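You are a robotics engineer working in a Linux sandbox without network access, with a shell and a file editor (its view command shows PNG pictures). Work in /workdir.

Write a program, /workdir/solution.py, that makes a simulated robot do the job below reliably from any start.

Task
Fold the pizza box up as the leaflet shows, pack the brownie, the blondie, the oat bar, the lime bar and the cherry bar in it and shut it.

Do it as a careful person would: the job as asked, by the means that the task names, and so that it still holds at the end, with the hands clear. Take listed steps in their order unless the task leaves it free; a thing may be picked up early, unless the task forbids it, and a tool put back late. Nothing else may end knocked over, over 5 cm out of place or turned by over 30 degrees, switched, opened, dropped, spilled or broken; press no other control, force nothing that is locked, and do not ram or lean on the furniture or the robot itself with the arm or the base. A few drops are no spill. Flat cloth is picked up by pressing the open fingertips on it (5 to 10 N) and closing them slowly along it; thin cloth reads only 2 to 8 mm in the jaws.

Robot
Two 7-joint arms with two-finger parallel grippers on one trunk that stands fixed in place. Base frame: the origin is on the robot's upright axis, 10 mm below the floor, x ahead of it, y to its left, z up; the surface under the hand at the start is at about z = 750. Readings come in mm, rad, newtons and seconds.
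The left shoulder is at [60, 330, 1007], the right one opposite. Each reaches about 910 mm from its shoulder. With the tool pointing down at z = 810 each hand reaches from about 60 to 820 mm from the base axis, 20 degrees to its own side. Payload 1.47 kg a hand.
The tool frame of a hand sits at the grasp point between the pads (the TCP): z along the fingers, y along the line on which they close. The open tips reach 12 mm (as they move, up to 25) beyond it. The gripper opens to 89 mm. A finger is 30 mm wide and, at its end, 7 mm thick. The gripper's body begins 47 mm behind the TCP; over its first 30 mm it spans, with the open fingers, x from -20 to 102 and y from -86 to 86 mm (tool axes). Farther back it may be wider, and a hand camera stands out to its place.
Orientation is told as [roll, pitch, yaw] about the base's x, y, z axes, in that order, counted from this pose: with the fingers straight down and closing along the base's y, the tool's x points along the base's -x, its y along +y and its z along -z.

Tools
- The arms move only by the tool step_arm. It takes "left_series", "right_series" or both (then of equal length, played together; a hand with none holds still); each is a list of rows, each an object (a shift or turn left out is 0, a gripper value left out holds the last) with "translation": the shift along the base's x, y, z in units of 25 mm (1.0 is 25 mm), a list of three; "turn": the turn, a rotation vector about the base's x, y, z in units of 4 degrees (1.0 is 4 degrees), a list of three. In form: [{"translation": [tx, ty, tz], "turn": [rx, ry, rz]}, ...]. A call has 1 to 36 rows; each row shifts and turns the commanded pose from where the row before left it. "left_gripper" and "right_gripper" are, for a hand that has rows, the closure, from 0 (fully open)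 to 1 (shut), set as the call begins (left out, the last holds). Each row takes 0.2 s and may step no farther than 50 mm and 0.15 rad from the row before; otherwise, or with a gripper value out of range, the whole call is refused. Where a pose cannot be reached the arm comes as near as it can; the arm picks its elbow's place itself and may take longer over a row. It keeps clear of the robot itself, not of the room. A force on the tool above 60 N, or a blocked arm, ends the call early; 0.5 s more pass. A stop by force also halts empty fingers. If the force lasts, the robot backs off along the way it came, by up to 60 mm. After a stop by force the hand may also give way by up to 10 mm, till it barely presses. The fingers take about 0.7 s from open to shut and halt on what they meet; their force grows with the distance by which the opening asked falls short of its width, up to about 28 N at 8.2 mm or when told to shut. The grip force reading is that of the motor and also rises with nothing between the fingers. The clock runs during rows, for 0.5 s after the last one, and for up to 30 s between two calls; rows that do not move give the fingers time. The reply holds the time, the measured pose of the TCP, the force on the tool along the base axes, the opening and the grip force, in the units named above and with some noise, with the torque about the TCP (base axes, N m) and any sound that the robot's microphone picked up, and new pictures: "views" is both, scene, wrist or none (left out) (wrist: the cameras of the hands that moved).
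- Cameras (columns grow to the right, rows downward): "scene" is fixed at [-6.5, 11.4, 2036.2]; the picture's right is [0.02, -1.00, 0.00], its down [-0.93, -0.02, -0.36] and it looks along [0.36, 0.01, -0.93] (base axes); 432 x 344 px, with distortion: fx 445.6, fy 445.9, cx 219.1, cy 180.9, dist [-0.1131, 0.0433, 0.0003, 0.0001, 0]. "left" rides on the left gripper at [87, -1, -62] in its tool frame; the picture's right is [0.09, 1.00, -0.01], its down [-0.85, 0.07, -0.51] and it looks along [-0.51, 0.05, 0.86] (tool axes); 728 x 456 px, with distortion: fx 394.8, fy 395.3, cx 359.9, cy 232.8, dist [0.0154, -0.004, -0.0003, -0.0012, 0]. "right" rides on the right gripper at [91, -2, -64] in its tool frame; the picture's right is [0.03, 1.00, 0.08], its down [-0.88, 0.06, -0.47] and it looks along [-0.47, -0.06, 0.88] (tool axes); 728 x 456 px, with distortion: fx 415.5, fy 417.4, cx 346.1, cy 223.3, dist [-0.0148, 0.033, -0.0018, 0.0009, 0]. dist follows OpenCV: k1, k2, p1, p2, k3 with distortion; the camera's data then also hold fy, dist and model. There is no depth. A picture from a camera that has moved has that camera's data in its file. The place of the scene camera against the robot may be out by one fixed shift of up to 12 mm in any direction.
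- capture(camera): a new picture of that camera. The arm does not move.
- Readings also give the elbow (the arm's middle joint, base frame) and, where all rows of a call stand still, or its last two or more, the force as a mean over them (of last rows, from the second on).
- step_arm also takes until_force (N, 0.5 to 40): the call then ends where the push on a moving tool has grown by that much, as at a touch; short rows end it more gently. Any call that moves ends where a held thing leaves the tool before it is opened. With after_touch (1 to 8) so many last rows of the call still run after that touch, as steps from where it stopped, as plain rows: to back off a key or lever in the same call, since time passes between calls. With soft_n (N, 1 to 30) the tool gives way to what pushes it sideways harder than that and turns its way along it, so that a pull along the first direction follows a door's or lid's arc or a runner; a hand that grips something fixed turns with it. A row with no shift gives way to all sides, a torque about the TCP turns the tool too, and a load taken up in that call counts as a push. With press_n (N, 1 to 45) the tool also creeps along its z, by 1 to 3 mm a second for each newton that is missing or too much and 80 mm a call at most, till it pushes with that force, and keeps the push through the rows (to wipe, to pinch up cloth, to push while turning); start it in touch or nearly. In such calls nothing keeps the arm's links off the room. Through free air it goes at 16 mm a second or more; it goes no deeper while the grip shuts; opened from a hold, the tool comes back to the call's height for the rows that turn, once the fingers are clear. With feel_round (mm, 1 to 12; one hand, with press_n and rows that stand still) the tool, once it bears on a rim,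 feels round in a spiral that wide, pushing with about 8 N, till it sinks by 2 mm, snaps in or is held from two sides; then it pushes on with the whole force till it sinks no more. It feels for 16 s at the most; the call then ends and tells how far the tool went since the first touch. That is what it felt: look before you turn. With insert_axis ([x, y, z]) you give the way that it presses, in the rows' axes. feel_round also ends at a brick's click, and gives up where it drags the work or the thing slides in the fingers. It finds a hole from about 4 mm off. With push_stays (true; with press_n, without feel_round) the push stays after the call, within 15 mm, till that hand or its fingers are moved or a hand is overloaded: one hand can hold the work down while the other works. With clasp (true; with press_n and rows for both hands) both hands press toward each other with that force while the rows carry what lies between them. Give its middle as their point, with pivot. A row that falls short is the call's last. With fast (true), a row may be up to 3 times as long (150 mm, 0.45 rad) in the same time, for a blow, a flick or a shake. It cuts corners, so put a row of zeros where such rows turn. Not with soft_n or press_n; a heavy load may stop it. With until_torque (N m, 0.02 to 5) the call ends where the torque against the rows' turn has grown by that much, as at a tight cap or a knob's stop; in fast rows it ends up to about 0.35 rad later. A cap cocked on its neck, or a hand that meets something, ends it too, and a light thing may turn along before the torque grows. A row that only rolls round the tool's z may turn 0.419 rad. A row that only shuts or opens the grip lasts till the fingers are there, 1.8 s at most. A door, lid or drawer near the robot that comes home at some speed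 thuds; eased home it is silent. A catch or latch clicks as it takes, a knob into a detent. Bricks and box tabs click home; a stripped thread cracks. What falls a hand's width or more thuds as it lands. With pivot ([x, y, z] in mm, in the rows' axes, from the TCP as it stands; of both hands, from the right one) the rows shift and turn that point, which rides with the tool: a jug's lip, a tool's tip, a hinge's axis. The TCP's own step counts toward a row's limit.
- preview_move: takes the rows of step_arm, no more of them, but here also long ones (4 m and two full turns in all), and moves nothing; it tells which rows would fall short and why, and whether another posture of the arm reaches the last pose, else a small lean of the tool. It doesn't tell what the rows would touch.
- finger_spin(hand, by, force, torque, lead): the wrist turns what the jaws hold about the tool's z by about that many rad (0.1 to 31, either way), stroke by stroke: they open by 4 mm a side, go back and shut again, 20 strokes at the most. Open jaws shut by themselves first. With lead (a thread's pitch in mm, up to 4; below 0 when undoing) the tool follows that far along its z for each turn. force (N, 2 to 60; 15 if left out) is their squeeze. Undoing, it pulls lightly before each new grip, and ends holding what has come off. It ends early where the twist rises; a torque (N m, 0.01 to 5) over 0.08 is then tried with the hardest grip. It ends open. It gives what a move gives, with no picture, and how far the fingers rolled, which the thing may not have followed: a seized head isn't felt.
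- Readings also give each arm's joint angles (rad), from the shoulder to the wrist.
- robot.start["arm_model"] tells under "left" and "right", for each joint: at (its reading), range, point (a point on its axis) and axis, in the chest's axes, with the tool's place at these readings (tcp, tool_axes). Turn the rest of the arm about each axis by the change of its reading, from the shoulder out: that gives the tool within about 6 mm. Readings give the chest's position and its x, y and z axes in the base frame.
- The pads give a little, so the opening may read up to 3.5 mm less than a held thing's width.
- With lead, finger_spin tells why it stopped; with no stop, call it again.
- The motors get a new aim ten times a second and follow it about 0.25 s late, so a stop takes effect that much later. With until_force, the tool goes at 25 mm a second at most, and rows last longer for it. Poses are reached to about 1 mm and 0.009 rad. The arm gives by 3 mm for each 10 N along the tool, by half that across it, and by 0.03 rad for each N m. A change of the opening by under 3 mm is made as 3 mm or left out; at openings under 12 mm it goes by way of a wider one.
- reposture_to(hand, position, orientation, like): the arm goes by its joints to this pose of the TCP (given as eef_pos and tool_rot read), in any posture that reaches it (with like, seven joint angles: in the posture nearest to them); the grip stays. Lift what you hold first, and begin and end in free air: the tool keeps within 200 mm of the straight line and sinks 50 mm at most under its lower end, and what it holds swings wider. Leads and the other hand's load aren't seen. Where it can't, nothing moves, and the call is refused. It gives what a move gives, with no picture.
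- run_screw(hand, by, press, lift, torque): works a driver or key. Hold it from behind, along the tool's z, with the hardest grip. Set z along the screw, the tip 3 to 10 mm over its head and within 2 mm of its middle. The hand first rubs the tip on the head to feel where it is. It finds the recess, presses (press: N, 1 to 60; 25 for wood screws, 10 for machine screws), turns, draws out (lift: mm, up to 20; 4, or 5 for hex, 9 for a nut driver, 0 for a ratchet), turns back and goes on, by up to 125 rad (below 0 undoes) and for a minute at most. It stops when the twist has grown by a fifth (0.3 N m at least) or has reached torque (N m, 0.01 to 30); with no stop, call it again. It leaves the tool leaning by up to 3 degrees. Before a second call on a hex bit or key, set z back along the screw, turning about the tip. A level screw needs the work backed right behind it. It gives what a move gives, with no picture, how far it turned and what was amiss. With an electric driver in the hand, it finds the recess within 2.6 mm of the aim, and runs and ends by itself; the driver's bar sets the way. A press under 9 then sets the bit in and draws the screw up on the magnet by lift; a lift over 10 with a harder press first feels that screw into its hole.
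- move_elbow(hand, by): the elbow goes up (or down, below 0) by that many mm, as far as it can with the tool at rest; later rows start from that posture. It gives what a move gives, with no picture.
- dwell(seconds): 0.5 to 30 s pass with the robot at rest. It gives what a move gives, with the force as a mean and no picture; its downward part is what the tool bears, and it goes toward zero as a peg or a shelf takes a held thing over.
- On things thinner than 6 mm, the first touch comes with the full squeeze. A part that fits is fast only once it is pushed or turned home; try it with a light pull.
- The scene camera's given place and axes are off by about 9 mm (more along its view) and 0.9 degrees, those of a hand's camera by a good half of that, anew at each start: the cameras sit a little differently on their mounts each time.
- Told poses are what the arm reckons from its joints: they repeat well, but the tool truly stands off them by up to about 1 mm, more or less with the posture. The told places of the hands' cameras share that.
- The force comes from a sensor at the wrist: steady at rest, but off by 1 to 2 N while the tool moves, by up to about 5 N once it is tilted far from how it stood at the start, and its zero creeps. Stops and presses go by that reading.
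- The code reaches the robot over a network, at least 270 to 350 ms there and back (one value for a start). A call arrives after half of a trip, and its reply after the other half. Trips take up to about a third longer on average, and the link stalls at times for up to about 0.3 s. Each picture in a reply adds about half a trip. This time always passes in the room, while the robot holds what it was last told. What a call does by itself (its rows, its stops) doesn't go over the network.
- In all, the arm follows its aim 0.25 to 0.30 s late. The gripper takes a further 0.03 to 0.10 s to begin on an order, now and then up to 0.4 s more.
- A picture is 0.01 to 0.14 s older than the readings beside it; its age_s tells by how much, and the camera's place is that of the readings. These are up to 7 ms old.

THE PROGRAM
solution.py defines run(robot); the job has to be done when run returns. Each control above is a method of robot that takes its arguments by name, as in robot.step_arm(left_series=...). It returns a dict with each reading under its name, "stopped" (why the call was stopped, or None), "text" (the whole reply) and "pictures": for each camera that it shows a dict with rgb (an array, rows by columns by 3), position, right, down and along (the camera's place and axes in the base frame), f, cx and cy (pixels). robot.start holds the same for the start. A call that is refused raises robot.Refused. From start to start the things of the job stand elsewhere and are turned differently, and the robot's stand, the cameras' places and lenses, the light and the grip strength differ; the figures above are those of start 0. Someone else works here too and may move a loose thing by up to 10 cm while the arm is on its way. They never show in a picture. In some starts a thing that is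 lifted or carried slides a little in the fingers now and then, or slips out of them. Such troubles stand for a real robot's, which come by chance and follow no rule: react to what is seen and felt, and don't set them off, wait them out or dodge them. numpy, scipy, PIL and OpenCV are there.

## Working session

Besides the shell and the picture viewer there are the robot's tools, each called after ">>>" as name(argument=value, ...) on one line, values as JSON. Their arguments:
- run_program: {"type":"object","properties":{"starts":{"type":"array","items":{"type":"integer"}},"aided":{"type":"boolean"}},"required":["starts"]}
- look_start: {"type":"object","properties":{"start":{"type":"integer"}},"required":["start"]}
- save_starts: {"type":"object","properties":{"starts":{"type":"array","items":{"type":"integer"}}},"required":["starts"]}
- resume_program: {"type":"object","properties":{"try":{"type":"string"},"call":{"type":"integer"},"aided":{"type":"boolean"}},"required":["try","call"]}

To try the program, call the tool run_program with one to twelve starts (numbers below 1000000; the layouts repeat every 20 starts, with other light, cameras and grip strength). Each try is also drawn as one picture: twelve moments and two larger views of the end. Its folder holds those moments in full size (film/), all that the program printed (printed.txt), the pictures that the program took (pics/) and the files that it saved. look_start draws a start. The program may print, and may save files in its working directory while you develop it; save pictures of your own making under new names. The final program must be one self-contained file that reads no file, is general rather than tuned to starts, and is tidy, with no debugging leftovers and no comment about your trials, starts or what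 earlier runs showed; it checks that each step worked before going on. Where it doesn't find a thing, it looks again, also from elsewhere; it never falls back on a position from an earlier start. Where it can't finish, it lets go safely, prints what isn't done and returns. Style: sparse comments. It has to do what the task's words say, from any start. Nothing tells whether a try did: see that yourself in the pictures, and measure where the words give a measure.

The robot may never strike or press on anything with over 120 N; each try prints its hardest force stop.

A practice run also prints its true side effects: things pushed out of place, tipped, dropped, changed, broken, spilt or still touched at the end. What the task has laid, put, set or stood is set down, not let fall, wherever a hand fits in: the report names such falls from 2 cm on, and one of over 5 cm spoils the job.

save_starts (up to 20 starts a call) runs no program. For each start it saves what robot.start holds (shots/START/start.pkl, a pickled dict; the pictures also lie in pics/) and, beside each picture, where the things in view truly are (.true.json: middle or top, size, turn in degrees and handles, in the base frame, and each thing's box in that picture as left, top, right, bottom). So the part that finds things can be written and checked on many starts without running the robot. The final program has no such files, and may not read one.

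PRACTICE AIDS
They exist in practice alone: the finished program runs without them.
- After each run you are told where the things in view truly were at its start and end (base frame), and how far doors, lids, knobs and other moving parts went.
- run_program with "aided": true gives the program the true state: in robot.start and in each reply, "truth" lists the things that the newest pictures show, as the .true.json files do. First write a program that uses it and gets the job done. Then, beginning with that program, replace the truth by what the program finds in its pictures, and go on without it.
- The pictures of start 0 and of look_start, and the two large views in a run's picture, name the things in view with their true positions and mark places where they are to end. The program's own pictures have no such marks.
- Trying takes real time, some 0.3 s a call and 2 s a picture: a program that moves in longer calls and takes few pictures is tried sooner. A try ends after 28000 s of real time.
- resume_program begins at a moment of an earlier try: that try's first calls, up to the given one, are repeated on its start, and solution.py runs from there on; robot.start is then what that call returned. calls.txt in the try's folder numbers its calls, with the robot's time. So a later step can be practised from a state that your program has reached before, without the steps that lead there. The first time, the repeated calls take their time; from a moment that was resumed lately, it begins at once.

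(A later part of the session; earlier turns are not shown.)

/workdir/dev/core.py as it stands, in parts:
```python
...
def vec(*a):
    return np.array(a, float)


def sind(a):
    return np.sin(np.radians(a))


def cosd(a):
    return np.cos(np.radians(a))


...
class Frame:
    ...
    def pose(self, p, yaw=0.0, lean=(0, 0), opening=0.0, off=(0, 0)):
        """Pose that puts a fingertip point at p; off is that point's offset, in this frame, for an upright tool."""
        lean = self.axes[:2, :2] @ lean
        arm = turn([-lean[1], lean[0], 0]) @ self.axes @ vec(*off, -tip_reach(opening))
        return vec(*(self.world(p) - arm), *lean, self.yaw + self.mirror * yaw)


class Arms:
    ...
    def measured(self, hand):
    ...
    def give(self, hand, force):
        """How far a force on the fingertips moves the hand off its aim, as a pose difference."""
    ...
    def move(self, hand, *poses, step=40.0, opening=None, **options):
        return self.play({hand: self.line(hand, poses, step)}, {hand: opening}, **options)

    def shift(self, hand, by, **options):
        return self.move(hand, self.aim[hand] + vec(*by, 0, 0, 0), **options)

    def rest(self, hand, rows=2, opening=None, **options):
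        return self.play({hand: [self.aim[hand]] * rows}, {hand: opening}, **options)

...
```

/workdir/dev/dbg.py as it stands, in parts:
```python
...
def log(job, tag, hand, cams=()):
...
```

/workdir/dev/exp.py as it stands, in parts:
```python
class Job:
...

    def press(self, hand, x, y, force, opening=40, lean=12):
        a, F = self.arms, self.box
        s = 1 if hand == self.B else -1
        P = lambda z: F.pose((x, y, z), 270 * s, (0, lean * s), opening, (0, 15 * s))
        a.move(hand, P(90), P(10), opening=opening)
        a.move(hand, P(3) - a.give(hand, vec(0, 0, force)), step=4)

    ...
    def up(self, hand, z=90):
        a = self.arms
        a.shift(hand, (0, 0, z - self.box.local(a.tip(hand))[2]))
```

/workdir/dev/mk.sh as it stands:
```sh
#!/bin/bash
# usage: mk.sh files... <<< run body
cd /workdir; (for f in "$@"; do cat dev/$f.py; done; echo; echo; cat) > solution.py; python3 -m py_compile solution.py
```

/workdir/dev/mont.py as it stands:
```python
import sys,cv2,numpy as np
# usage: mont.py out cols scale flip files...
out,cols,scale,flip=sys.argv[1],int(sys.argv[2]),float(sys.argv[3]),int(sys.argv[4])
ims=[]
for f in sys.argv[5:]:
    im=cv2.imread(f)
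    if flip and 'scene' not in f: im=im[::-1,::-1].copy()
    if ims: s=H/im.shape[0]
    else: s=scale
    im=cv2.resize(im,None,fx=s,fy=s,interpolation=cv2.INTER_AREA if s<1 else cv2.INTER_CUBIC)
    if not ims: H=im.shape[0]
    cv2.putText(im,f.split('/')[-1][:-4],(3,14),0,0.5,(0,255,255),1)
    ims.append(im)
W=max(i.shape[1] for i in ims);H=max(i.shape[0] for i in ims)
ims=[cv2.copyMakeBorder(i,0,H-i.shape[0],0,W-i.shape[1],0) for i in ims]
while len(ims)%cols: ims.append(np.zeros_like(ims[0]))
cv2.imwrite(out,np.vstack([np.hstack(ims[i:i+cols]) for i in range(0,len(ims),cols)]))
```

>>> resume_program(try="025_start6", call=28, aided=true)

```text
start 6: the program ran to its end; ended at 97 s after 15 calls; force stops 0; side effects: bake box left back ear is still touched; picture: runs/026_start6/film.png
truly, at the start (base frame, mm): pizza box middle [460.0, -27.0, 734.0], turned 0.0 degrees; brownie middle [668.0, -16.0, 755.0], turned -3.0 degrees; pizza box inside top [460.0, -25.0, 736.0], turned 0.0 degrees; blondie middle [692.0, -168.0, 755.0], turned 16.0 degrees; oat bar middle [666.0, 146.0, 755.0], turned 142.0 degrees; lime bar middle [681.0, 62.0, 756.0], turned 172.0 degrees; cherry bar middle [694.0, -77.0, 756.0], turned 20.0 degrees; pizza box right lid wing middle [563.0, 202.0, 734.0], turned to 0.0 degrees (shut 90.0, open 0.0); pizza box lid middle [462.0, 199.0, 734.0], turned to 0.0 degrees (shut 90.0, open 0.0); pizza box right back ear middle [572.0, 87.0, 734.0], turned to 0.0 degrees (shut 90.0, open 0.0); pizza box back wall middle [461.0, 89.0, 734.0], turned to -0.0 degrees (shut 90.0, open 0.0); pizza box lid flap middle [463.0, 305.0, 734.0], turned to 0.0 degrees (shut 90.0, open 0.0); pizza box left lid wing middle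 [362.0, 203.0, 734.0], turned to 0.0 degrees (shut 90.0, open 0.0); pizza box inner wall middle [459.0, -197.0, 734.0], turned to 0.0 degrees (shut 90.0, open 0.0); pizza box left back ear middle [351.0, 89.0, 734.0], turned to 0.0 degrees (shut 90.0, open 0.0); pizza box wall top middle [459.0, -170.0, 734.0], turned to -0.0 degrees (shut 90.0, open 0.0)
truly, at the end (base frame, mm): pizza box middle [457.0, -8.0, 734.0], turned 4.0 degrees; brownie middle [668.0, -16.0, 755.0], turned -3.0 degrees; pizza box inside top [457.0, -6.0, 736.0], turned 4.0 degrees; blondie middle [692.0, -168.0, 755.0], turned 16.0 degrees; oat bar middle [666.0, 146.0, 755.0], turned 142.0 degrees; lime bar middle [681.0, 62.0, 756.0], turned 172.0 degrees; cherry bar middle [694.0, -77.0, 756.0], turned 20.0 degrees; pizza box left back ear middle [369.0, 49.0, 760.0], turned to 157.3 degrees (shut 90.0, open 0.0); pizza box left side middle [364.0, -15.0, 757.0], turned to 73.1 degrees (shut 90.0, open 0.0); pizza box back wall middle [448.0, 108.0, 734.0], turned to -0.3 degrees (shut 90.0, open 0.0); pizza box wall top middle [468.0, -150.0, 735.0], turned to -0.0 degrees (shut 90.0, open 0.0); pizza box left front ear middle [398.0, -103.0, 766.0], turned to 86.2 degrees (shut 90.0, open 0.0); pizza box front wall middle [466.0, -123.0, 735.0], turned to 0.6 degrees (shut 90.0, open 0.0); pizza box right front ear middle [535.0, -101.0, 767.0], turned to 69.1 degrees (shut 90.0, open 0.0); pizza box inner wall middle [470.0, -177.0, 735.0], turned to -0.0 degrees (shut 90.0, open 0.0); pizza box right side middle [552.0, 0.0, 757.0], turned to 67.7 degrees (shut 90.0, open 0.0)
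truly, parts that move: pizza box right lid wing turns from 90 (shut) to 0 (open) degrees: 0 at the start, 0 to 0 on the way, 0 at the end; pizza box lid turns from 90 (shut) to 0 (open) degrees: 0 at the start, 0 to 0 on the way, 0 at the end; pizza box right back ear turns from 90 (shut) to 0 (open) degrees: 0 at the start, -14.6 to 0 on the way, -14.6 at the end; pizza box back wall turns from 90 (shut) to 0 (open) degrees: -0 at the start, -0.3 to -0 on the way, -0.3 at the end; pizza box lid flap turns from 90 (shut) to 0 (open) degrees: 0 at the start, 0 to 0 on the way, 0 at the end; pizza box left lid wing turns from 90 (shut) to 0 (open) degrees: 0 at the start, 0 to 0 on the way, 0 at the end; pizza box inner wall turns from 90 (shut) to 0 (open) degrees: 0 at the start, 0 to 0 on the way, -0 at the end; pizza box left back ear turns from 90 (shut) to 0 (open) degrees: 0 at the start, -37 to 162.1 on the way, 157.3 at the end
in t=82 [   0.4 -194.     1.4] F [-0.  -0.6 -0.1] o40.0 oth [ 0.7  0.2 -0.2]   
up t=84 [  -2.5 -184.9   32.7] F [-0.1  0.   0.1] o40.0 oth [ 0.9  0.3 -0.4] Ls=73.1 Rs=67.7 Lfe=86.2 Rfe=69.1 Lbe=157.3 box [-5. 18.] 3.9 
rel t=86 [  -1.2 -215.    19.8] F [ 0.1  0.2 -0.1] o40.0 oth [ 0.7  0.2 -0.1] Ls=73.1 Rs=67.7 Lfe=86.2 Rfe=69.1 Lbe=157.3 box [-5. 18.] 3.9 
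ready t=91 [   1.2 -215.     3.9] F [ 0.2 -0.  -0.3] o24.0 oth [0.7 0.4 0. ] Ls=73.1 Rs=67.7 Lfe=86.2 Rfe=69.1 Lbe=157.4 box [-5. 18.] 3.9 
raise30 t=93 [   0.8 -195.9   40. ] F [ 0.3 -0.   0.1] o24.0 oth [ 0.8  0.5 -0.2] Ls=73.1 Rs=67.7 Lfe=86.2 Rfe=69.1 Lbe=157.3 box [-5. 18.] 3.9 
raise60 t=94 [   0.6 -158.8   74.5] F [ 0.2 -0.2  0.1] o24.0 oth [ 0.9  0.3 -0.2] Ls=73.1 Rs=67.7 Lfe=86.2 Rfe=69.1 Lbe=157.3 box [-5. 18.] 3.9 
raise88 t=96 [   0.5 -112.3   87.6] F [ 0.3 -0.2  0.3] o24.0 oth [0.9 0.3 0. ] Ls=73.1 Rs=67.7 Lfe=86.2 Rfe=69.1 Lbe=157.2 box [-5. 18.] 3.9
```

```bash
cd /workdir && tail -4 runs/025_start6/calls.txt | cut -c1-150
```

```text
36 87.2 s step_arm
37 87.5 s capture
38 88.0 s capture
39 88.6 s capture
```

>>> resume_program(try="025_start6", call=39, aided=true)

```text
start 6: the program ran to its end; ended at 121 s after 15 calls; force stops 0; side effects: bake box is still touched; picture: runs/027_start6/film.png
truly, at the start (base frame, mm): pizza box middle [460.0, -27.0, 734.0], turned 0.0 degrees; brownie middle [668.0, -16.0, 755.0], turned -3.0 degrees; pizza box inside top [460.0, -25.0, 736.0], turned 0.0 degrees; blondie middle [692.0, -168.0, 755.0], turned 16.0 degrees; oat bar middle [666.0, 146.0, 755.0], turned 142.0 degrees; lime bar middle [681.0, 62.0, 756.0], turned 172.0 degrees; cherry bar middle [694.0, -77.0, 756.0], turned 20.0 degrees; pizza box right lid wing middle [563.0, 202.0, 734.0], turned to 0.0 degrees (shut 90.0, open 0.0); pizza box lid middle [462.0, 199.0, 734.0], turned to 0.0 degrees (shut 90.0, open 0.0); pizza box right back ear middle [572.0, 87.0, 734.0], turned to 0.0 degrees (shut 90.0, open 0.0); pizza box back wall middle [461.0, 89.0, 734.0], turned to -0.0 degrees (shut 90.0, open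 0.0); pizza box lid flap middle [463.0, 305.0, 734.0], turned to 0.0 degrees (shut 90.0, open 0.0); pizza box left lid wing middle [362.0, 203.0, 734.0], turned to 0.0 degrees (shut 90.0, open 0.0); pizza box inner wall middle [459.0, -197.0, 734.0], turned to 0.0 degrees (shut 90.0, open 0.0); pizza box left back ear middle [351.0, 89.0, 734.0], turned to 0.0 degrees (shut 90.0, open 0.0); pizza box wall top middle [459.0, -170.0, 734.0], turned to -0.0 degrees (shut 90.0, open 0.0)
truly, at the end (base frame, mm): pizza box middle [462.0, -20.0, 734.0], turned 1.0 degrees; brownie middle [668.0, -16.0, 755.0], turned -3.0 degrees; pizza box inside top [462.0, -19.0, 736.0], turned 1.0 degrees; blondie middle [692.0, -168.0, 755.0], turned 16.0 degrees; oat bar middle [666.0, 146.0, 755.0], turned 142.0 degrees; lime bar middle [681.0, 62.0, 756.0], turned 172.0 degrees; cherry bar middle [694.0, -77.0, 756.0], turned 20.0 degrees; pizza box back wall middle [461.0, 95.0, 734.0], turned to 0.0 degrees (shut 90.0, open 0.0); pizza box left back ear middle [400.0, 70.0, 760.0], turned to 83.7 degrees (shut 90.0, open 0.0); pizza box right back ear middle [524.0, 72.0, 761.0], turned to 81.9 degrees (shut 90.0, open 0.0); pizza box left side middle [374.0, -22.0, 758.0], turned to 86.6 degrees (shut 90.0, open 0.0); pizza box right front ear middle [524.0, -111.0, 762.0], turned to 83.2 degrees (shut 90.0, open 0.0); pizza box left front ear middle [405.0, -111.0, 760.0], turned to 86.3 degrees (shut 90.0, open 0.0); pizza box front wall middle [464.0, -136.0, 734.0], turned to 0.1 degrees (shut 90.0, open 0.0); pizza box wall top middle [464.0, -164.0, 735.0], turned to 7.3 degrees (shut 90.0, open 0.0); pizza box inner wall middle [465.0, -190.0, 739.0], turned to 2.3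 degrees (shut 90.0, open 0.0)
truly, parts that move: pizza box right lid wing turns from 90 (shut) to 0 (open) degrees: 0 at the start, 0 to 0 on the way, 0 at the end; pizza box lid turns from 90 (shut) to 0 (open) degrees: 0 at the start, 0 to 0 on the way, -0 at the end; pizza box right back ear turns from 90 (shut) to 0 (open) degrees: 0 at the start, -14.6 to 159.4 on the way, 81.9 at the end; pizza box back wall turns from 90 (shut) to 0 (open) degrees: -0 at the start, -0.1 to -0 on the way, 0 at the end; pizza box lid flap turns from 90 (shut) to 0 (open) degrees: 0 at the start, 0 to 0 on the way, 0 at the end; pizza box left lid wing turns from 90 (shut) to 0 (open) degrees: 0 at the start, 0 to 0 on the way, 0 at the end; pizza box inner wall turns from 90 (shut) to 0 (open) degrees: 0 at the start, 0 to 16 on the way, 2.3 at the end; pizza box left back ear turns from 90 (shut) to 0 (open) degrees: 0 at the start, 0 to 162.1 on the way, 83.7 at the end
in t=106 [   0.6 -202.5    0. ] F [  0.6 -13.3   0.9] o0.0 oth [-1.5 -0.8 15.5]   
up t=108 [  -1.8 -189.4   32.5] F [-0.3 -7.8  2.4] o0.0 oth [-1.5 -0.5 15.3] Ls=86.6 Rs=82.6 Lfe=86.3 Lbe=83.7 Rbe=81.9 fw=3.9 wt=23.6 iw=16.0 box [0.2 5.2] 0.5 
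rel t=110 [  -0.1 -214.5   20.4] F [-0.  -0.1  0.1] o0.0 oth [-1.5 -0.3 15.2] Ls=86.6 Rs=82.6 Lfe=86.3 Lbe=83.7 Rbe=81.9 wt=7.3 iw=2.3 box [0.2 5.2] 0.5 
ready t=114 [   0.6 -214.     5.1] F [-0.2 -0.1  0. ] o24.0 oth [-1.1 -1.  15. ] Ls=86.6 Rs=82.6 Lfe=86.3 Lbe=83.7 Rbe=81.9 wt=7.3 iw=2.3 box [0.2 5.2] 0.5 
raise30 t=116 [   0.3 -195.7   40.3] F [ 0.3 -0.   0.1] o24.0 oth [-0.9 -0.5 14.9] Ls=86.6 Rs=82.6 Rfe=83.2 Lbe=83.7 Rbe=81.9 wt=7.3 iw=2.3 box [0.2 5.2] 0.5 
raise60 t=118 [   0.8 -157.9   75.2] F [ 0.3 -0.1  0.1] o24.0 oth [-1.3 -0.7 15.3] Ls=86.6 Rs=82.6 Rfe=83.2 Lbe=83.7 Rbe=81.9 wt=7.3 iw=2.3 box [0.2 5.2] 0.5 
raise88 t=120 [   0.3 -111.3   88.2] F [0.2 0.1 0.1] o24.0 oth [-0.8 -0.9 14.9] Ls=86.6 Lfe=86.3 Rfe=83.2 Lbe=83.7 Rbe=81.9 wt=7.3 iw=2.3 box [0.2 5.4] 0.3
```

```bash
cd /workdir && dev/mk.sh core dbg exp <<'EOF'
def run(robot):
    j = Job(robot, 733); a = j.arms; A, B = j.A, j.B; F = j.box
    for i in range(6):
        r = robot.dwell(seconds=4); print(r['time_s'], r['left_wrist_force'])
    for s in (-1, 1):
        S = lambda x, z: F.pose((s * x, -70, z), -270, (0, 0), 0, (-s * 6, 0))
        a.move(A, S(112, 85), S(112, 34), S(85, 34), S(105, 34), S(105, 85), step=20); log(j, 'side', B)
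    print(a.last['text'][-600:])
    P = lambda y, z, lean=0: F.pose((0, y, z), -270, (0, lean), 0, (0, 15))
    a.move(A, P(-199, 85), P(-199, 8)); log(j, 'down', B)
    a.move(A, P(-199, 8)); log(j, 'down', B)
    j.up(B, 25)
EOF
```

```text
(no output)
```

>>> resume_program(try="025_start6", call=39, aided=true)

```text
start 6: the program ran to its end; ended at 134 s after 14 calls; force stops 0; side effects: the hand isn't clear of bake box; picture: runs/028_start6/film.png
truly, at the start (base frame, mm): pizza box middle [460.0, -27.0, 734.0], turned 0.0 degrees; brownie middle [668.0, -16.0, 755.0], turned -3.0 degrees; pizza box inside top [460.0, -25.0, 736.0], turned 0.0 degrees; blondie middle [692.0, -168.0, 755.0], turned 16.0 degrees; oat bar middle [666.0, 146.0, 755.0], turned 142.0 degrees; lime bar middle [681.0, 62.0, 756.0], turned 172.0 degrees; cherry bar middle [694.0, -77.0, 756.0], turned 20.0 degrees; pizza box right lid wing middle [563.0, 202.0, 734.0], turned to 0.0 degrees (shut 90.0, open 0.0); pizza box lid middle [462.0, 199.0, 734.0], turned to 0.0 degrees (shut 90.0, open 0.0); pizza box right back ear middle [572.0, 87.0, 734.0], turned to 0.0 degrees (shut 90.0, open 0.0); pizza box back wall middle [461.0, 89.0, 734.0], turned to -0.0 degrees (shut 90.0, open 0.0); pizza box lid flap middle [463.0, 305.0, 734.0], turned to 0.0 degrees (shut 90.0, open 0.0); pizza box left lid wing middle [362.0, 203.0, 734.0], turned to 0.0 degrees (shut 90.0, open 0.0); pizza box inner wall middle [459.0, -197.0, 734.0], turned to 0.0 degrees (shut 90.0, open 0.0); pizza box left back ear middle [351.0, 89.0, 734.0], turned to 0.0 degrees (shut 90.0, open 0.0); pizza box wall top middle [459.0, -170.0, 734.0], turned to -0.0 degrees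 (shut 90.0, open 0.0)
truly, at the end (base frame, mm): pizza box middle [462.0, -25.0, 734.0], turned 0.0 degrees; brownie middle [668.0, -16.0, 755.0], turned -3.0 degrees; pizza box inside top [462.0, -24.0, 736.0], turned 0.0 degrees; blondie middle [692.0, -168.0, 755.0], turned 16.0 degrees; oat bar middle [666.0, 146.0, 755.0], turned 142.0 degrees; lime bar middle [681.0, 62.0, 756.0], turned 172.0 degrees; cherry bar middle [694.0, -77.0, 756.0], turned 20.0 degrees; pizza box inner wall middle [463.0, -196.0, 734.0], turned to 0.0 degrees (shut 90.0, open 0.0); pizza box left back ear middle [400.0, 65.0, 760.0], turned to 83.7 degrees (shut 90.0, open 0.0); pizza box back wall middle [461.0, 90.0, 734.0], turned to 0.0 degrees (shut 90.0, open 0.0); pizza box wall top middle [463.0, -169.0, 734.0], turned to 0.0 degrees (shut 90.0, open 0.0); pizza box right back ear middle [524.0, 67.0, 761.0], turned to 82.0 degrees (shut 90.0, open 0.0); pizza box left side middle [374.0, -26.0, 758.0], turned to 86.6 degrees (shut 90.0, open 0.0); pizza box front wall middle [463.0, -141.0, 734.0], turned to -0.0 degrees (shut 90.0, open 0.0); pizza box right side middle [552.0, -25.0, 758.0], turned to 82.6 degrees (shut 90.0, open 0.0); pizza box right front ear middle [523.0, -117.0, 762.0], turned to 83.3 degrees (shut 90.0, open 0.0)
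truly, parts that move: pizza box right lid wing turns from 90 (shut) to 0 (open) degrees: 0 at the start, 0 to 0 on the way, 0 at the end; pizza box lid turns from 90 (shut) to 0 (open) degrees: 0 at the start, 0 to 0 on the way, -0 at the end; pizza box right back ear turns from 90 (shut) to 0 (open) degrees: 0 at the start, 0 to 82 on the way, 82 at the end; pizza box back wall turns from 90 (shut) to 0 (open) degrees: -0 at the start, -0 to -0 on the way, 0 at the end; pizza box lid flap turns from 90 (shut) to 0 (open) degrees: 0 at the start, 0 to 0 on the way, 0 at the end; pizza box left lid wing turns from 90 (shut) to 0 (open) degrees: 0 at the start, 0 to 0 on the way, 0 at the end; pizza box inner wall turns from 90 (shut) to 0 (open) degrees: 0 at the start, 0 to 0 on the way, 0 at the end; pizza box left back ear turns from 90 (shut) to 0 (open) degrees: 0 at the start, 0 to 83.7 on the way, 83.7 at the end
95.1 [-0.2, -2.8, 37.8]
100.0 [-0.4, -2.7, 38.0]
104.8 [-0.4, -2.8, 38.0]
109.7 [-0.2, -2.7, 38.0]
114.5 [-0.4, -2.6, 38.2]
119.3 [-0.6, -2.6, 38.2]
side t=124 [-3.4 55.   4.5] F [-0.5 -2.4 37.9] o44.8 oth [ 0.1  0.1 -0.1]   
side t=130 [-6.4 56.  -1.9] F [ 1.5 -3.2 25.8] o47.5 oth [-0.2 -0.3 -0.3]   
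asp_force: 10.1
left_joint angles: [0.709, 0.414, -0.093, 2.217, 0.457, 0.459, 1.792]
left_elbow: [188.9, 226.1, 1254.0]
right_eef_pos: [573.9, -94.5, 842.7]
right_tool_rot: [-0.001, 0.002, 1.581]
right_wrist_force: [-0.2, -0.3, -0.3]
right_torque: [0.04, -0.02, -0.01]
right_opening: 0.0
right_grasp_force: 19.2
right_joint angles: [0.812, 0.496, -0.436, 1.799, 0.255, 0.902, 1.824]
right_elbow: [201.1, -213.9, 1242.0]
right joints allow a turn about the tool's z of: [1.571, -5.585]
chest position: [-0.4, -0.2, 1007.1]
chest axes: [[1.0, 0.0, 0.0004], [0.0, 1.0, 0.0001], [-0.0004, -0.0001, 1.0]]
down t=132 [-10.1  58.2  -9.3] F [ 0.1 -3.2 15.2] o50.0 oth [0.1 0.1 0.1]   
down t=133 [-10.1  58.3  -9.4] F [-0.  -3.3 15.3] o50.0 oth [-0.1 -0.1  0.1]
```

```bash
cd /workdir && ls runs/027_start6/pics | grep left.png | tr '\n' ' '; python3 dev/mont.py v/b.png 2 0.6 1 runs/025_start6/pics/039_left.png $(ls runs/027_start6/pics/*left.png | tail -1)
```

```text
055_left.png 057_left.png 069_left.png [ WARN:0@0.012] global loadsave.cpp:275 findDecoder imread_('runs/025_start6/pics/039_left.png'): can't open/read file: check file path/integrity
Traceback (most recent call last):
  File "/workdir/dev/mont.py", line 7, in <module>
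    if flip and 'scene' not in f: im=im[::-1,::-1].copy()
                                     ~~^^^^^^^^^^^
TypeError: 'NoneType' object is not subscriptable
```

View /workdir/v/b.png

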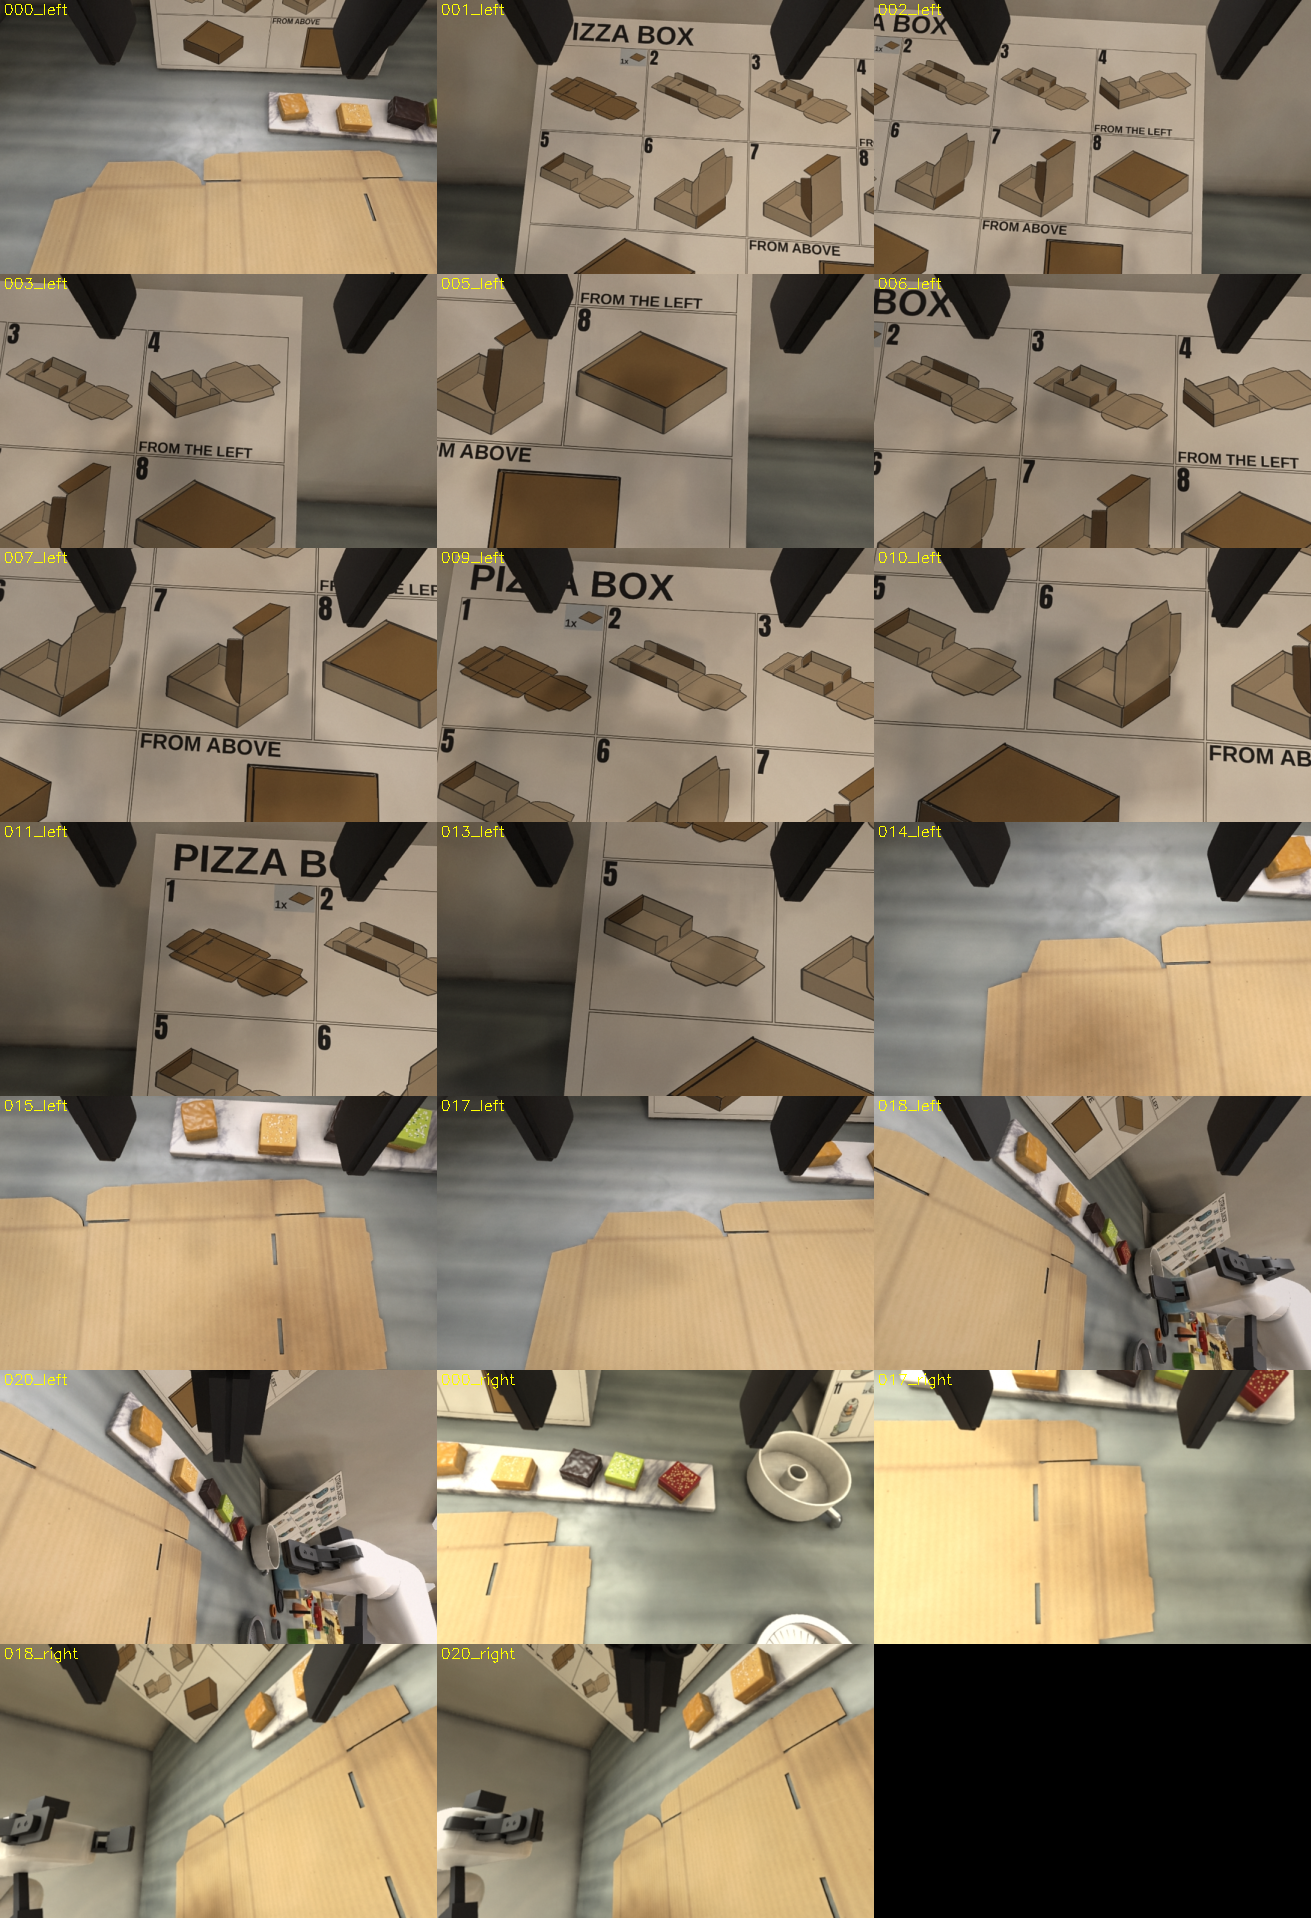

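```bash
cd /workdir && rm v/b.png; python3 dev/mont.py v/b.png 2 0.6 1 runs/027_start6/pics/055_left.png runs/027_start6/pics/069_left.png
```

```text
(no output)
```

View /workdir/v/b.png

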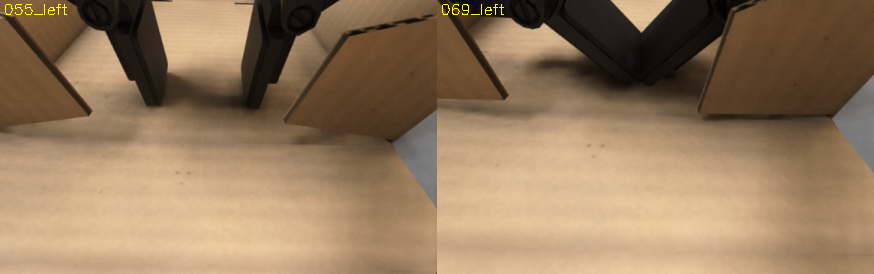

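```bash
cd /workdir
sed -i 's/def press(self, hand, x, y, force, opening=40, lean=12)/def press(self, hand, x, y, force, opening=0, lean=12)/' dev/exp.py
dev/mk.sh core dbg exp <<'EOF'
def run(robot):
    j = Job(robot, 733); a = j.arms; A, B = j.A, j.B; F = j.box
    a.shift(B, (0, 0, 50)); a.aim[B] = a.measured(B)
    j.press(B, 0, 65, 42)
    for s in (-1, 1):
        S = lambda x, z: F.pose((s * x, -70, z), -270, (0, 0), 0, (-s * 6, 0))
        a.move(A, S(112, 85), S(112, 34), S(85, 34), S(105, 34), S(105, 85), step=20)
    P = lambda y, z, lean=0: F.pose((0, y, z), -270, (0, lean), 0, (0, 15))
    a.move(A, P(-199, 85), P(-199, 8)); a.aim[A] = a.measured(A)
    a.move(A, P(-198, -1))
    def arc(t, n, down=0):
        f = 3 * min(1, t / 9); L = 54
        return P(-139.5 - L * cosd(t) - 1.5 * sind(t), 1.5 + L * sind(t) - 1.5 * cosd(t), 2) - a.give(A, F.axes @ vec(0, -(n * cosd(t) + f * sind(t)), n * sind(t) - f * cosd(t) + down))
    a.move(A, arc(0, 0, 3), arc(0, 8, 3), arc(0, 15, 3), arc(0, 21, 2)); log(j, 'in', A)
    a.move(A, *[arc(t, 21) for t in range(0, 49, 8)], views='wrist'); log(j, 'up', A)
    a.move(A, arc(48, 8), P(-188, 34), P(-200, 20), step=8, views='wrist'); log(j, 'rel', A)
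    w = 24
    Q = lambda y, z, lean=0, o=w / 2 + 6: F.pose((0, y, z), -180, (0, -lean), w, (0, o))
    a.move(A, P(-203, 30), Q(-203, 30), Q(-197, 3), opening=w, views='wrist'); log(j, 'ready', A)
    for ts in ((8, 14, 22, 30), (40, 50, 60), (70, 80, 88)):
        a.move(A, *[Q(-91.5 - 94 * cosd(t), 94 * sind(t) - 9, min(t, 60) / 4) for t in ts], views='wrist'); log(j, 'raise%d' % ts[-1], A)
EOF
```

```text
(no output)
```

>>> resume_program(try="025_start6", call=39, aided=true)

```text
start 6: the program ran to its end; ended at 126 s after 17 calls; force stops 0; side effects: bake box is still touched; bake box inner is still touched; picture: runs/029_start6/film.png
truly, at the start (base frame, mm): pizza box middle [460.0, -27.0, 734.0], turned 0.0 degrees; brownie middle [668.0, -16.0, 755.0], turned -3.0 degrees; pizza box inside top [460.0, -25.0, 736.0], turned 0.0 degrees; blondie middle [692.0, -168.0, 755.0], turned 16.0 degrees; oat bar middle [666.0, 146.0, 755.0], turned 142.0 degrees; lime bar middle [681.0, 62.0, 756.0], turned 172.0 degrees; cherry bar middle [694.0, -77.0, 756.0], turned 20.0 degrees; pizza box right lid wing middle [563.0, 202.0, 734.0], turned to 0.0 degrees (shut 90.0, open 0.0); pizza box lid middle [462.0, 199.0, 734.0], turned to 0.0 degrees (shut 90.0, open 0.0); pizza box right back ear middle [572.0, 87.0, 734.0], turned to 0.0 degrees (shut 90.0, open 0.0); pizza box back wall middle [461.0, 89.0, 734.0], turned to -0.0 degrees (shut 90.0, open 0.0); pizza box lid flap middle [463.0, 305.0, 734.0], turned to 0.0 degrees (shut 90.0, open 0.0); pizza box left lid wing middle [362.0, 203.0, 734.0], turned to 0.0 degrees (shut 90.0, open 0.0); pizza box inner wall middle [459.0, -197.0, 734.0], turned to 0.0 degrees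 (shut 90.0, open 0.0); pizza box left back ear middle [351.0, 89.0, 734.0], turned to 0.0 degrees (shut 90.0, open 0.0); pizza box wall top middle [459.0, -170.0, 734.0], turned to -0.0 degrees (shut 90.0, open 0.0)
truly, at the end (base frame, mm): pizza box middle [463.0, -25.0, 734.0], turned 1.0 degrees; brownie middle [668.0, -16.0, 755.0], turned -3.0 degrees; pizza box inside top [462.0, -23.0, 736.0], turned 1.0 degrees; blondie middle [692.0, -168.0, 755.0], turned 16.0 degrees; oat bar middle [666.0, 146.0, 755.0], turned 142.0 degrees; lime bar middle [681.0, 62.0, 756.0], turned 172.0 degrees; cherry bar middle [694.0, -77.0, 756.0], turned 20.0 degrees; pizza box inner wall middle [464.0, -135.0, 805.0], turned to 35.0 degrees (shut 90.0, open 0.0); pizza box wall top middle [464.0, -142.0, 779.0], turned to 12.4 degrees (shut 90.0, open 0.0); pizza box back wall middle [461.0, 91.0, 734.0], turned to 0.0 degrees (shut 90.0, open 0.0); pizza box left back ear middle [400.0, 66.0, 760.0], turned to 83.7 degrees (shut 90.0, open 0.0); pizza box right back ear middle [525.0, 68.0, 761.0], turned to 82.0 degrees (shut 90.0, open 0.0); pizza box front wall middle [464.0, -129.0, 755.0], turned to 60.2 degrees (shut 90.0, open 0.0); pizza box left front ear middle [405.0, -116.0, 760.0], turned to 86.3 degrees (shut 90.0, open 0.0); pizza box right front ear middle [524.0, -116.0, 762.0], turned to 83.6 degrees (shut 90.0, open 0.0); pizza box left side middle [375.0, -26.0, 758.0], turned to 86.6 degrees (shut 90.0, open 0.0)
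truly, parts that move: pizza box right lid wing turns from 90 (shut) to 0 (open) degrees: 0 at the start, 0 to 0 on the way, 0 at the end; pizza box lid turns from 90 (shut) to 0 (open) degrees: 0 at the start, 0 to 0 on the way, -0 at the end; pizza box right back ear turns from 90 (shut) to 0 (open) degrees: 0 at the start, 0 to 82 on the way, 82 at the end; pizza box back wall turns from 90 (shut) to 0 (open) degrees: -0 at the start, -0 to -0 on the way, 0 at the end; pizza box lid flap turns from 90 (shut) to 0 (open) degrees: 0 at the start, 0 to 0 on the way, 0 at the end; pizza box left lid wing turns from 90 (shut) to 0 (open) degrees: 0 at the start, 0 to 0 on the way, 0 at the end; pizza box inner wall turns from 90 (shut) to 0 (open) degrees: 0 at the start, 0 to 39.5 on the way, 35 at the end; pizza box left back ear turns from 90 (shut) to 0 (open) degrees: 0 at the start, 0 to 83.7 on the way, 83.7 at the end
in t=112 [  -1.3 -206.8    0.2] F [ -0.6 -18.8   2.5] o0.0 oth [-2.6  0.3 42.9]   
up t=114 [  -1.2 -188.5   39.2] F [  1.1 -11.    8.6] o0.0 oth [-2.5  0.5 42.7] Ls=86.6 Rs=82.6 Lfe=86.3 Lbe=83.7 Rbe=82.0 wt=14.0 iw=39.5 box [0.2 0.6] -0.0 
rel t=117 [  -0.8 -214.8   19.6] F [-0.1  0.2  0. ] o0.0 oth [-2.9  0.4 43.5] Ls=86.6 Rs=82.6 Lfe=86.3 Lbe=83.7 Rbe=82.0 iw=15.4 box [0.2 0.6] -0.0 
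ready t=121 [   0.2 -214.4    3.6] F [ 0.3 -0.6  0.7] o24.0 oth [-2.4  0.3 42.6] Ls=86.6 Rs=82.6 Lfe=86.3 Lbe=83.7 Rbe=82.0 iw=10.6 box [0.2 0.6] -0.0 
raise30 t=123 [  -1.1 -190.    35.7] F [ 0.4 -2.6  0.3] o24.0 oth [-2.6  0.7 43.3] Ls=86.6 Rs=82.6 Lfe=86.3 Lbe=83.7 Rbe=82.0 fw=9.6 wt=8.2 iw=27.3 box [0.2 0.6] -0.0 
raise60 t=124 [  -0.6 -155.2   68.4] F [-1.  -2.5  0. ] o24.3 oth [-2.5  0.4 42.6] Ls=86.6 Rs=82.6 Lfe=86.3 Lbe=83.7 Rbe=82.0 fw=32.9 wt=12.6 iw=34.7 box [0.2 0.6] -0.0 
raise88 t=126 [   0.  -111.1   81.5] F [ 0.8 -2.   2.1] o24.8 oth [-2.6  0.4 42.8] Ls=86.6 Lfe=86.3 Rfe=83.6 Lbe=83.7 Rbe=82.0 fw=60.2 wt=12.4 iw=35.0 box [0.4 0.5] -0.1
```

```bash
cd /workdir && tail -1 runs/029_start6/calls.txt; dev/mk.sh core dbg exp <<'EOF'
def run(robot):
    j = Job(robot, 733); a = j.arms; A, B = j.A, j.B; F = j.box
    # y, z of the outer finger's inner corner
    Q = lambda y, z, lean=0, w=24: F.pose((0, y, z), -180, (0, -lean), w, (0, -w / 2))
    for p in ((-116, 63, 15), (-106, 61, 15), (-99, 55, 15), (-94, 45, 15), (-93, 36, 12), (-93, 26, 8), (-93, 16, 4), (-93, 9, 0)):
        a.move(A, Q(*p), step=4, views='wrist'); log(j, str(p), A)
    for w in (18, 12):
        a.move(A, Q(-93, 9, 0, w), opening=w, views='wrist'); log(j, 'w%d' % w, A)
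    a.move(A, Q(-93, 9, 0, 9.5), opening=0, views='both'); log(j, 'shut', A)
    a.rest(A, opening=24, views='both'); log(j, 'open', A)
EOF
```

```text
56 125.9 s step_arm
```

>>> resume_program(try="029_start6", call=56, aided=true)

```text
start 6: the program ran to its end; ended at 155 s after 15 calls; force stops 0; side effects: bake box is still touched; bake box inner is still touched; picture: runs/030_start6/film.png
truly, at the start (base frame, mm): pizza box middle [460.0, -27.0, 734.0], turned 0.0 degrees; brownie middle [668.0, -16.0, 755.0], turned -3.0 degrees; pizza box inside top [460.0, -25.0, 736.0], turned 0.0 degrees; blondie middle [692.0, -168.0, 755.0], turned 16.0 degrees; oat bar middle [666.0, 146.0, 755.0], turned 142.0 degrees; lime bar middle [681.0, 62.0, 756.0], turned 172.0 degrees; cherry bar middle [694.0, -77.0, 756.0], turned 20.0 degrees; pizza box right lid wing middle [563.0, 202.0, 734.0], turned to 0.0 degrees (shut 90.0, open 0.0); pizza box lid middle [462.0, 199.0, 734.0], turned to 0.0 degrees (shut 90.0, open 0.0); pizza box right back ear middle [572.0, 87.0, 734.0], turned to 0.0 degrees (shut 90.0, open 0.0); pizza box back wall middle [461.0, 89.0, 734.0], turned to -0.0 degrees (shut 90.0, open 0.0); pizza box lid flap middle [463.0, 305.0, 734.0], turned to 0.0 degrees (shut 90.0, open 0.0); pizza box left lid wing middle [362.0, 203.0, 734.0], turned to 0.0 degrees (shut 90.0, open 0.0); pizza box inner wall middle [459.0, -197.0, 734.0], turned to 0.0 degrees (shut 90.0, open 0.0); pizza box left back ear middle [351.0, 89.0, 734.0], turned to 0.0 degrees (shut 90.0, open 0.0); pizza box wall top middle [459.0, -170.0, 734.0], turned to -0.0 degrees (shut 90.0, open 0.0)
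truly, at the end (base frame, mm): pizza box middle [463.0, -25.0, 734.0], turned 1.0 degrees; brownie middle [668.0, -16.0, 755.0], turned -3.0 degrees; pizza box inside top [463.0, -24.0, 736.0], turned 1.0 degrees; blondie middle [692.0, -168.0, 755.0], turned 16.0 degrees; oat bar middle [666.0, 146.0, 755.0], turned 142.0 degrees; lime bar middle [681.0, 62.0, 756.0], turned 172.0 degrees; cherry bar middle [694.0, -77.0, 756.0], turned 20.0 degrees; pizza box inner wall middle [463.0, -108.0, 780.0], turned to 111.1 degrees (shut 90.0, open 0.0); pizza box wall top middle [464.0, -130.0, 784.0], turned to 11.1 degrees (shut 90.0, open 0.0); pizza box front wall middle [464.0, -123.0, 757.0], turned to 74.2 degrees (shut 90.0, open 0.0); pizza box right front ear middle [521.0, -114.0, 758.0], turned to 88.6 degrees (shut 90.0, open 0.0); pizza box left front ear middle [406.0, -115.0, 758.0], turned to 88.6 degrees (shut 90.0, open 0.0); pizza box back wall middle [462.0, 90.0, 734.0], turned to 0.0 degrees (shut 90.0, open 0.0); pizza box left back ear middle [402.0, 65.0, 758.0], turned to 83.7 degrees (shut 90.0, open 0.0); pizza box right back ear middle [522.0, 67.0, 758.0], turned to 82.0 degrees (shut 90.0, open 0.0); pizza box left side middle [376.0, -26.0, 758.0], turned to 89.6 degrees (shut 90.0, open 0.0)
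truly, parts that move: pizza box right lid wing turns from 90 (shut) to 0 (open) degrees: 0 at the start, 0 to 0 on the way, 0 at the end; pizza box lid turns from 90 (shut) to 0 (open) degrees: 0 at the start, 0 to 0 on the way, -0 at the end; pizza box right back ear turns from 90 (shut) to 0 (open) degrees: 0 at the start, 0 to 82 on the way, 82 at the end; pizza box back wall turns from 90 (shut) to 0 (open) degrees: -0 at the start, -0 to -0 on the way, 0 at the end; pizza box lid flap turns from 90 (shut) to 0 (open) degrees: 0 at the start, 0 to 0 on the way, 0 at the end; pizza box left lid wing turns from 90 (shut) to 0 (open) degrees: 0 at the start, 0 to 0 on the way, 0 at the end; pizza box inner wall turns from 90 (shut) to 0 (open) degrees: 0 at the start, 0 to 111.1 on the way, 111.1 at the end; pizza box left back ear turns from 90 (shut) to 0 (open) degrees: 0 at the start, 0 to 83.7 on the way, 83.7 at the end
(-116, 63, 15) t=130 [  -0.4 -105.    67.1] F [-0.9 -1.9  4.1] o25.9 oth [-2.6  0.5 42.8] Ls=86.6 Lfe=86.3 Rfe=83.3 Lbe=83.7 Rbe=82.0 fw=47.7 wt=15.3 iw=58.8 box [0. 0.] 0.0 
(-106, 61, 15) t=131 [ -0.4 -95.6  64.1] F [-0.  -1.5  3.4] o25.7 oth [-2.6  0.7 43.6] Ls=86.6 Lfe=86.3 Rfe=83.3 Lbe=83.7 Rbe=82.0 fw=53.7 wt=15.2 iw=72.0 box [0. 0.] 0.0 
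(-99, 55, 15) t=133 [ -0.4 -88.6  58.5] F [-0.6 -2.3  4.8] o24.3 oth [-2.5  0.6 42.9] Ls=86.6 Lfe=86.3 Rfe=83.3 Lbe=83.7 Rbe=82.0 fw=56.5 wt=15.2 iw=91.5 box [0. 0.] 0.0 
(-94, 45, 15) t=134 [  1.7 -83.5  51.5] F [ 0.3 -3.3  6.9] o25.7 oth [-2.4  0.5 43. ] Ls=86.4 Lfe=87.1 Rfe=101.0 Lbe=83.7 Rbe=82.0 fw=69.2 wt=14.3 iw=98.1 box [0. 0.] 0.0 
(-93, 36, 12) t=136 [  2.1 -79.5  43.7] F [-0.8 -0.5 10.7] o26.7 oth [-2.2  0.4 42.3] Ls=87.6 Lfe=88.3 Rfe=100.9 Lbe=83.7 Rbe=82.0 fw=77.0 wt=14.3 iw=105.7 box [0. 0.] 0.0 
(-93, 26, 8) t=138 [  2.9 -74.8  41.6] F [-4.1  2.9 24.8] o28.4 oth [-1.7  0.4 42.5] Ls=88.1 Lfe=89.0 Rfe=100.4 Lbe=83.7 Rbe=82.0 fw=78.1 wt=13.6 iw=107.9 box [0. 0.] 0.0 
(-93, 16, 4) t=140 [  3.4 -66.6  37.3] F [-8.1 11.  35.6] o32.7 oth [-1.2  0.  41.9] Ls=87.9 Lfe=88.8 Rfe=100.2 Lbe=83.7 Rbe=82.0 fw=79.3 wt=11.9 iw=109.9 box [0.2 0.1] 0.2 
(-93, 9, 0) t=143 [  3.4 -71.7  22.3] F [-0.4  0.2  6.7] o59.7 oth [-0.7  1.   3.9] Ls=87.9 Lfe=88.5 Rfe=94.2 Lbe=83.7 Rbe=82.0 fw=78.3 wt=11.1 iw=110.0 box [ 0.2 -0.2] 0.2 ['stopped in row 2 (right hand): the held thing left the tool; the comma']
w18 t=145 [  2.9 -75.8  19.1] F [ 0.7 10.9 11.9] o63.2 oth [-0.7  0.6  3.2] Ls=88.5 Lfe=88.3 Rfe=89.6 Lbe=83.7 Rbe=82.0 fw=76.6 wt=11.1 iw=110.5 box [ 0.2 -0.2] 0.2 
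w12 t=146 [  2.9 -77.   19.3] F [ 0.6 13.  11.4] o64.0 oth [-0.5  0.6  3.2] Ls=88.9 Lfe=88.4 Rfe=88.5 Lbe=83.7 Rbe=82.0 fw=75.6 wt=11.1 iw=110.7 box [ 0.2 -0.2] 0.2 
shut t=147 [  2.7 -79.4  19.3] F [ 0.9 11.3 10.6] o65.6 oth [-0.6  0.3  3.3] Ls=89.3 Lfe=88.4 Rfe=88.4 Lbe=83.7 Rbe=82.0 fw=74.4 wt=11.1 iw=110.7 box [ 0.2 -0.2] 0.2 
open t=154 [  4.1 -77.1  24.8] F [-1.6 -0.1  7.7] o60.8 oth [-0.4  0.6  3.1] Ls=89.6 Lfe=88.6 Rfe=88.6 Lbe=83.7 Rbe=82.0 fw=74.2 wt=11.1 iw=111.1 box [ 0.2 -0.2] 0.2
```

```bash
cd /workdir && rm v/b.png; python3 dev/mont.py v/b.png 3 0.55 1 $(ls runs/029_start6/pics/*right.png | tail -4) $(ls runs/030_start6/pics/*right.png | tail -12 | head -5)
```

```text
(no output)
```

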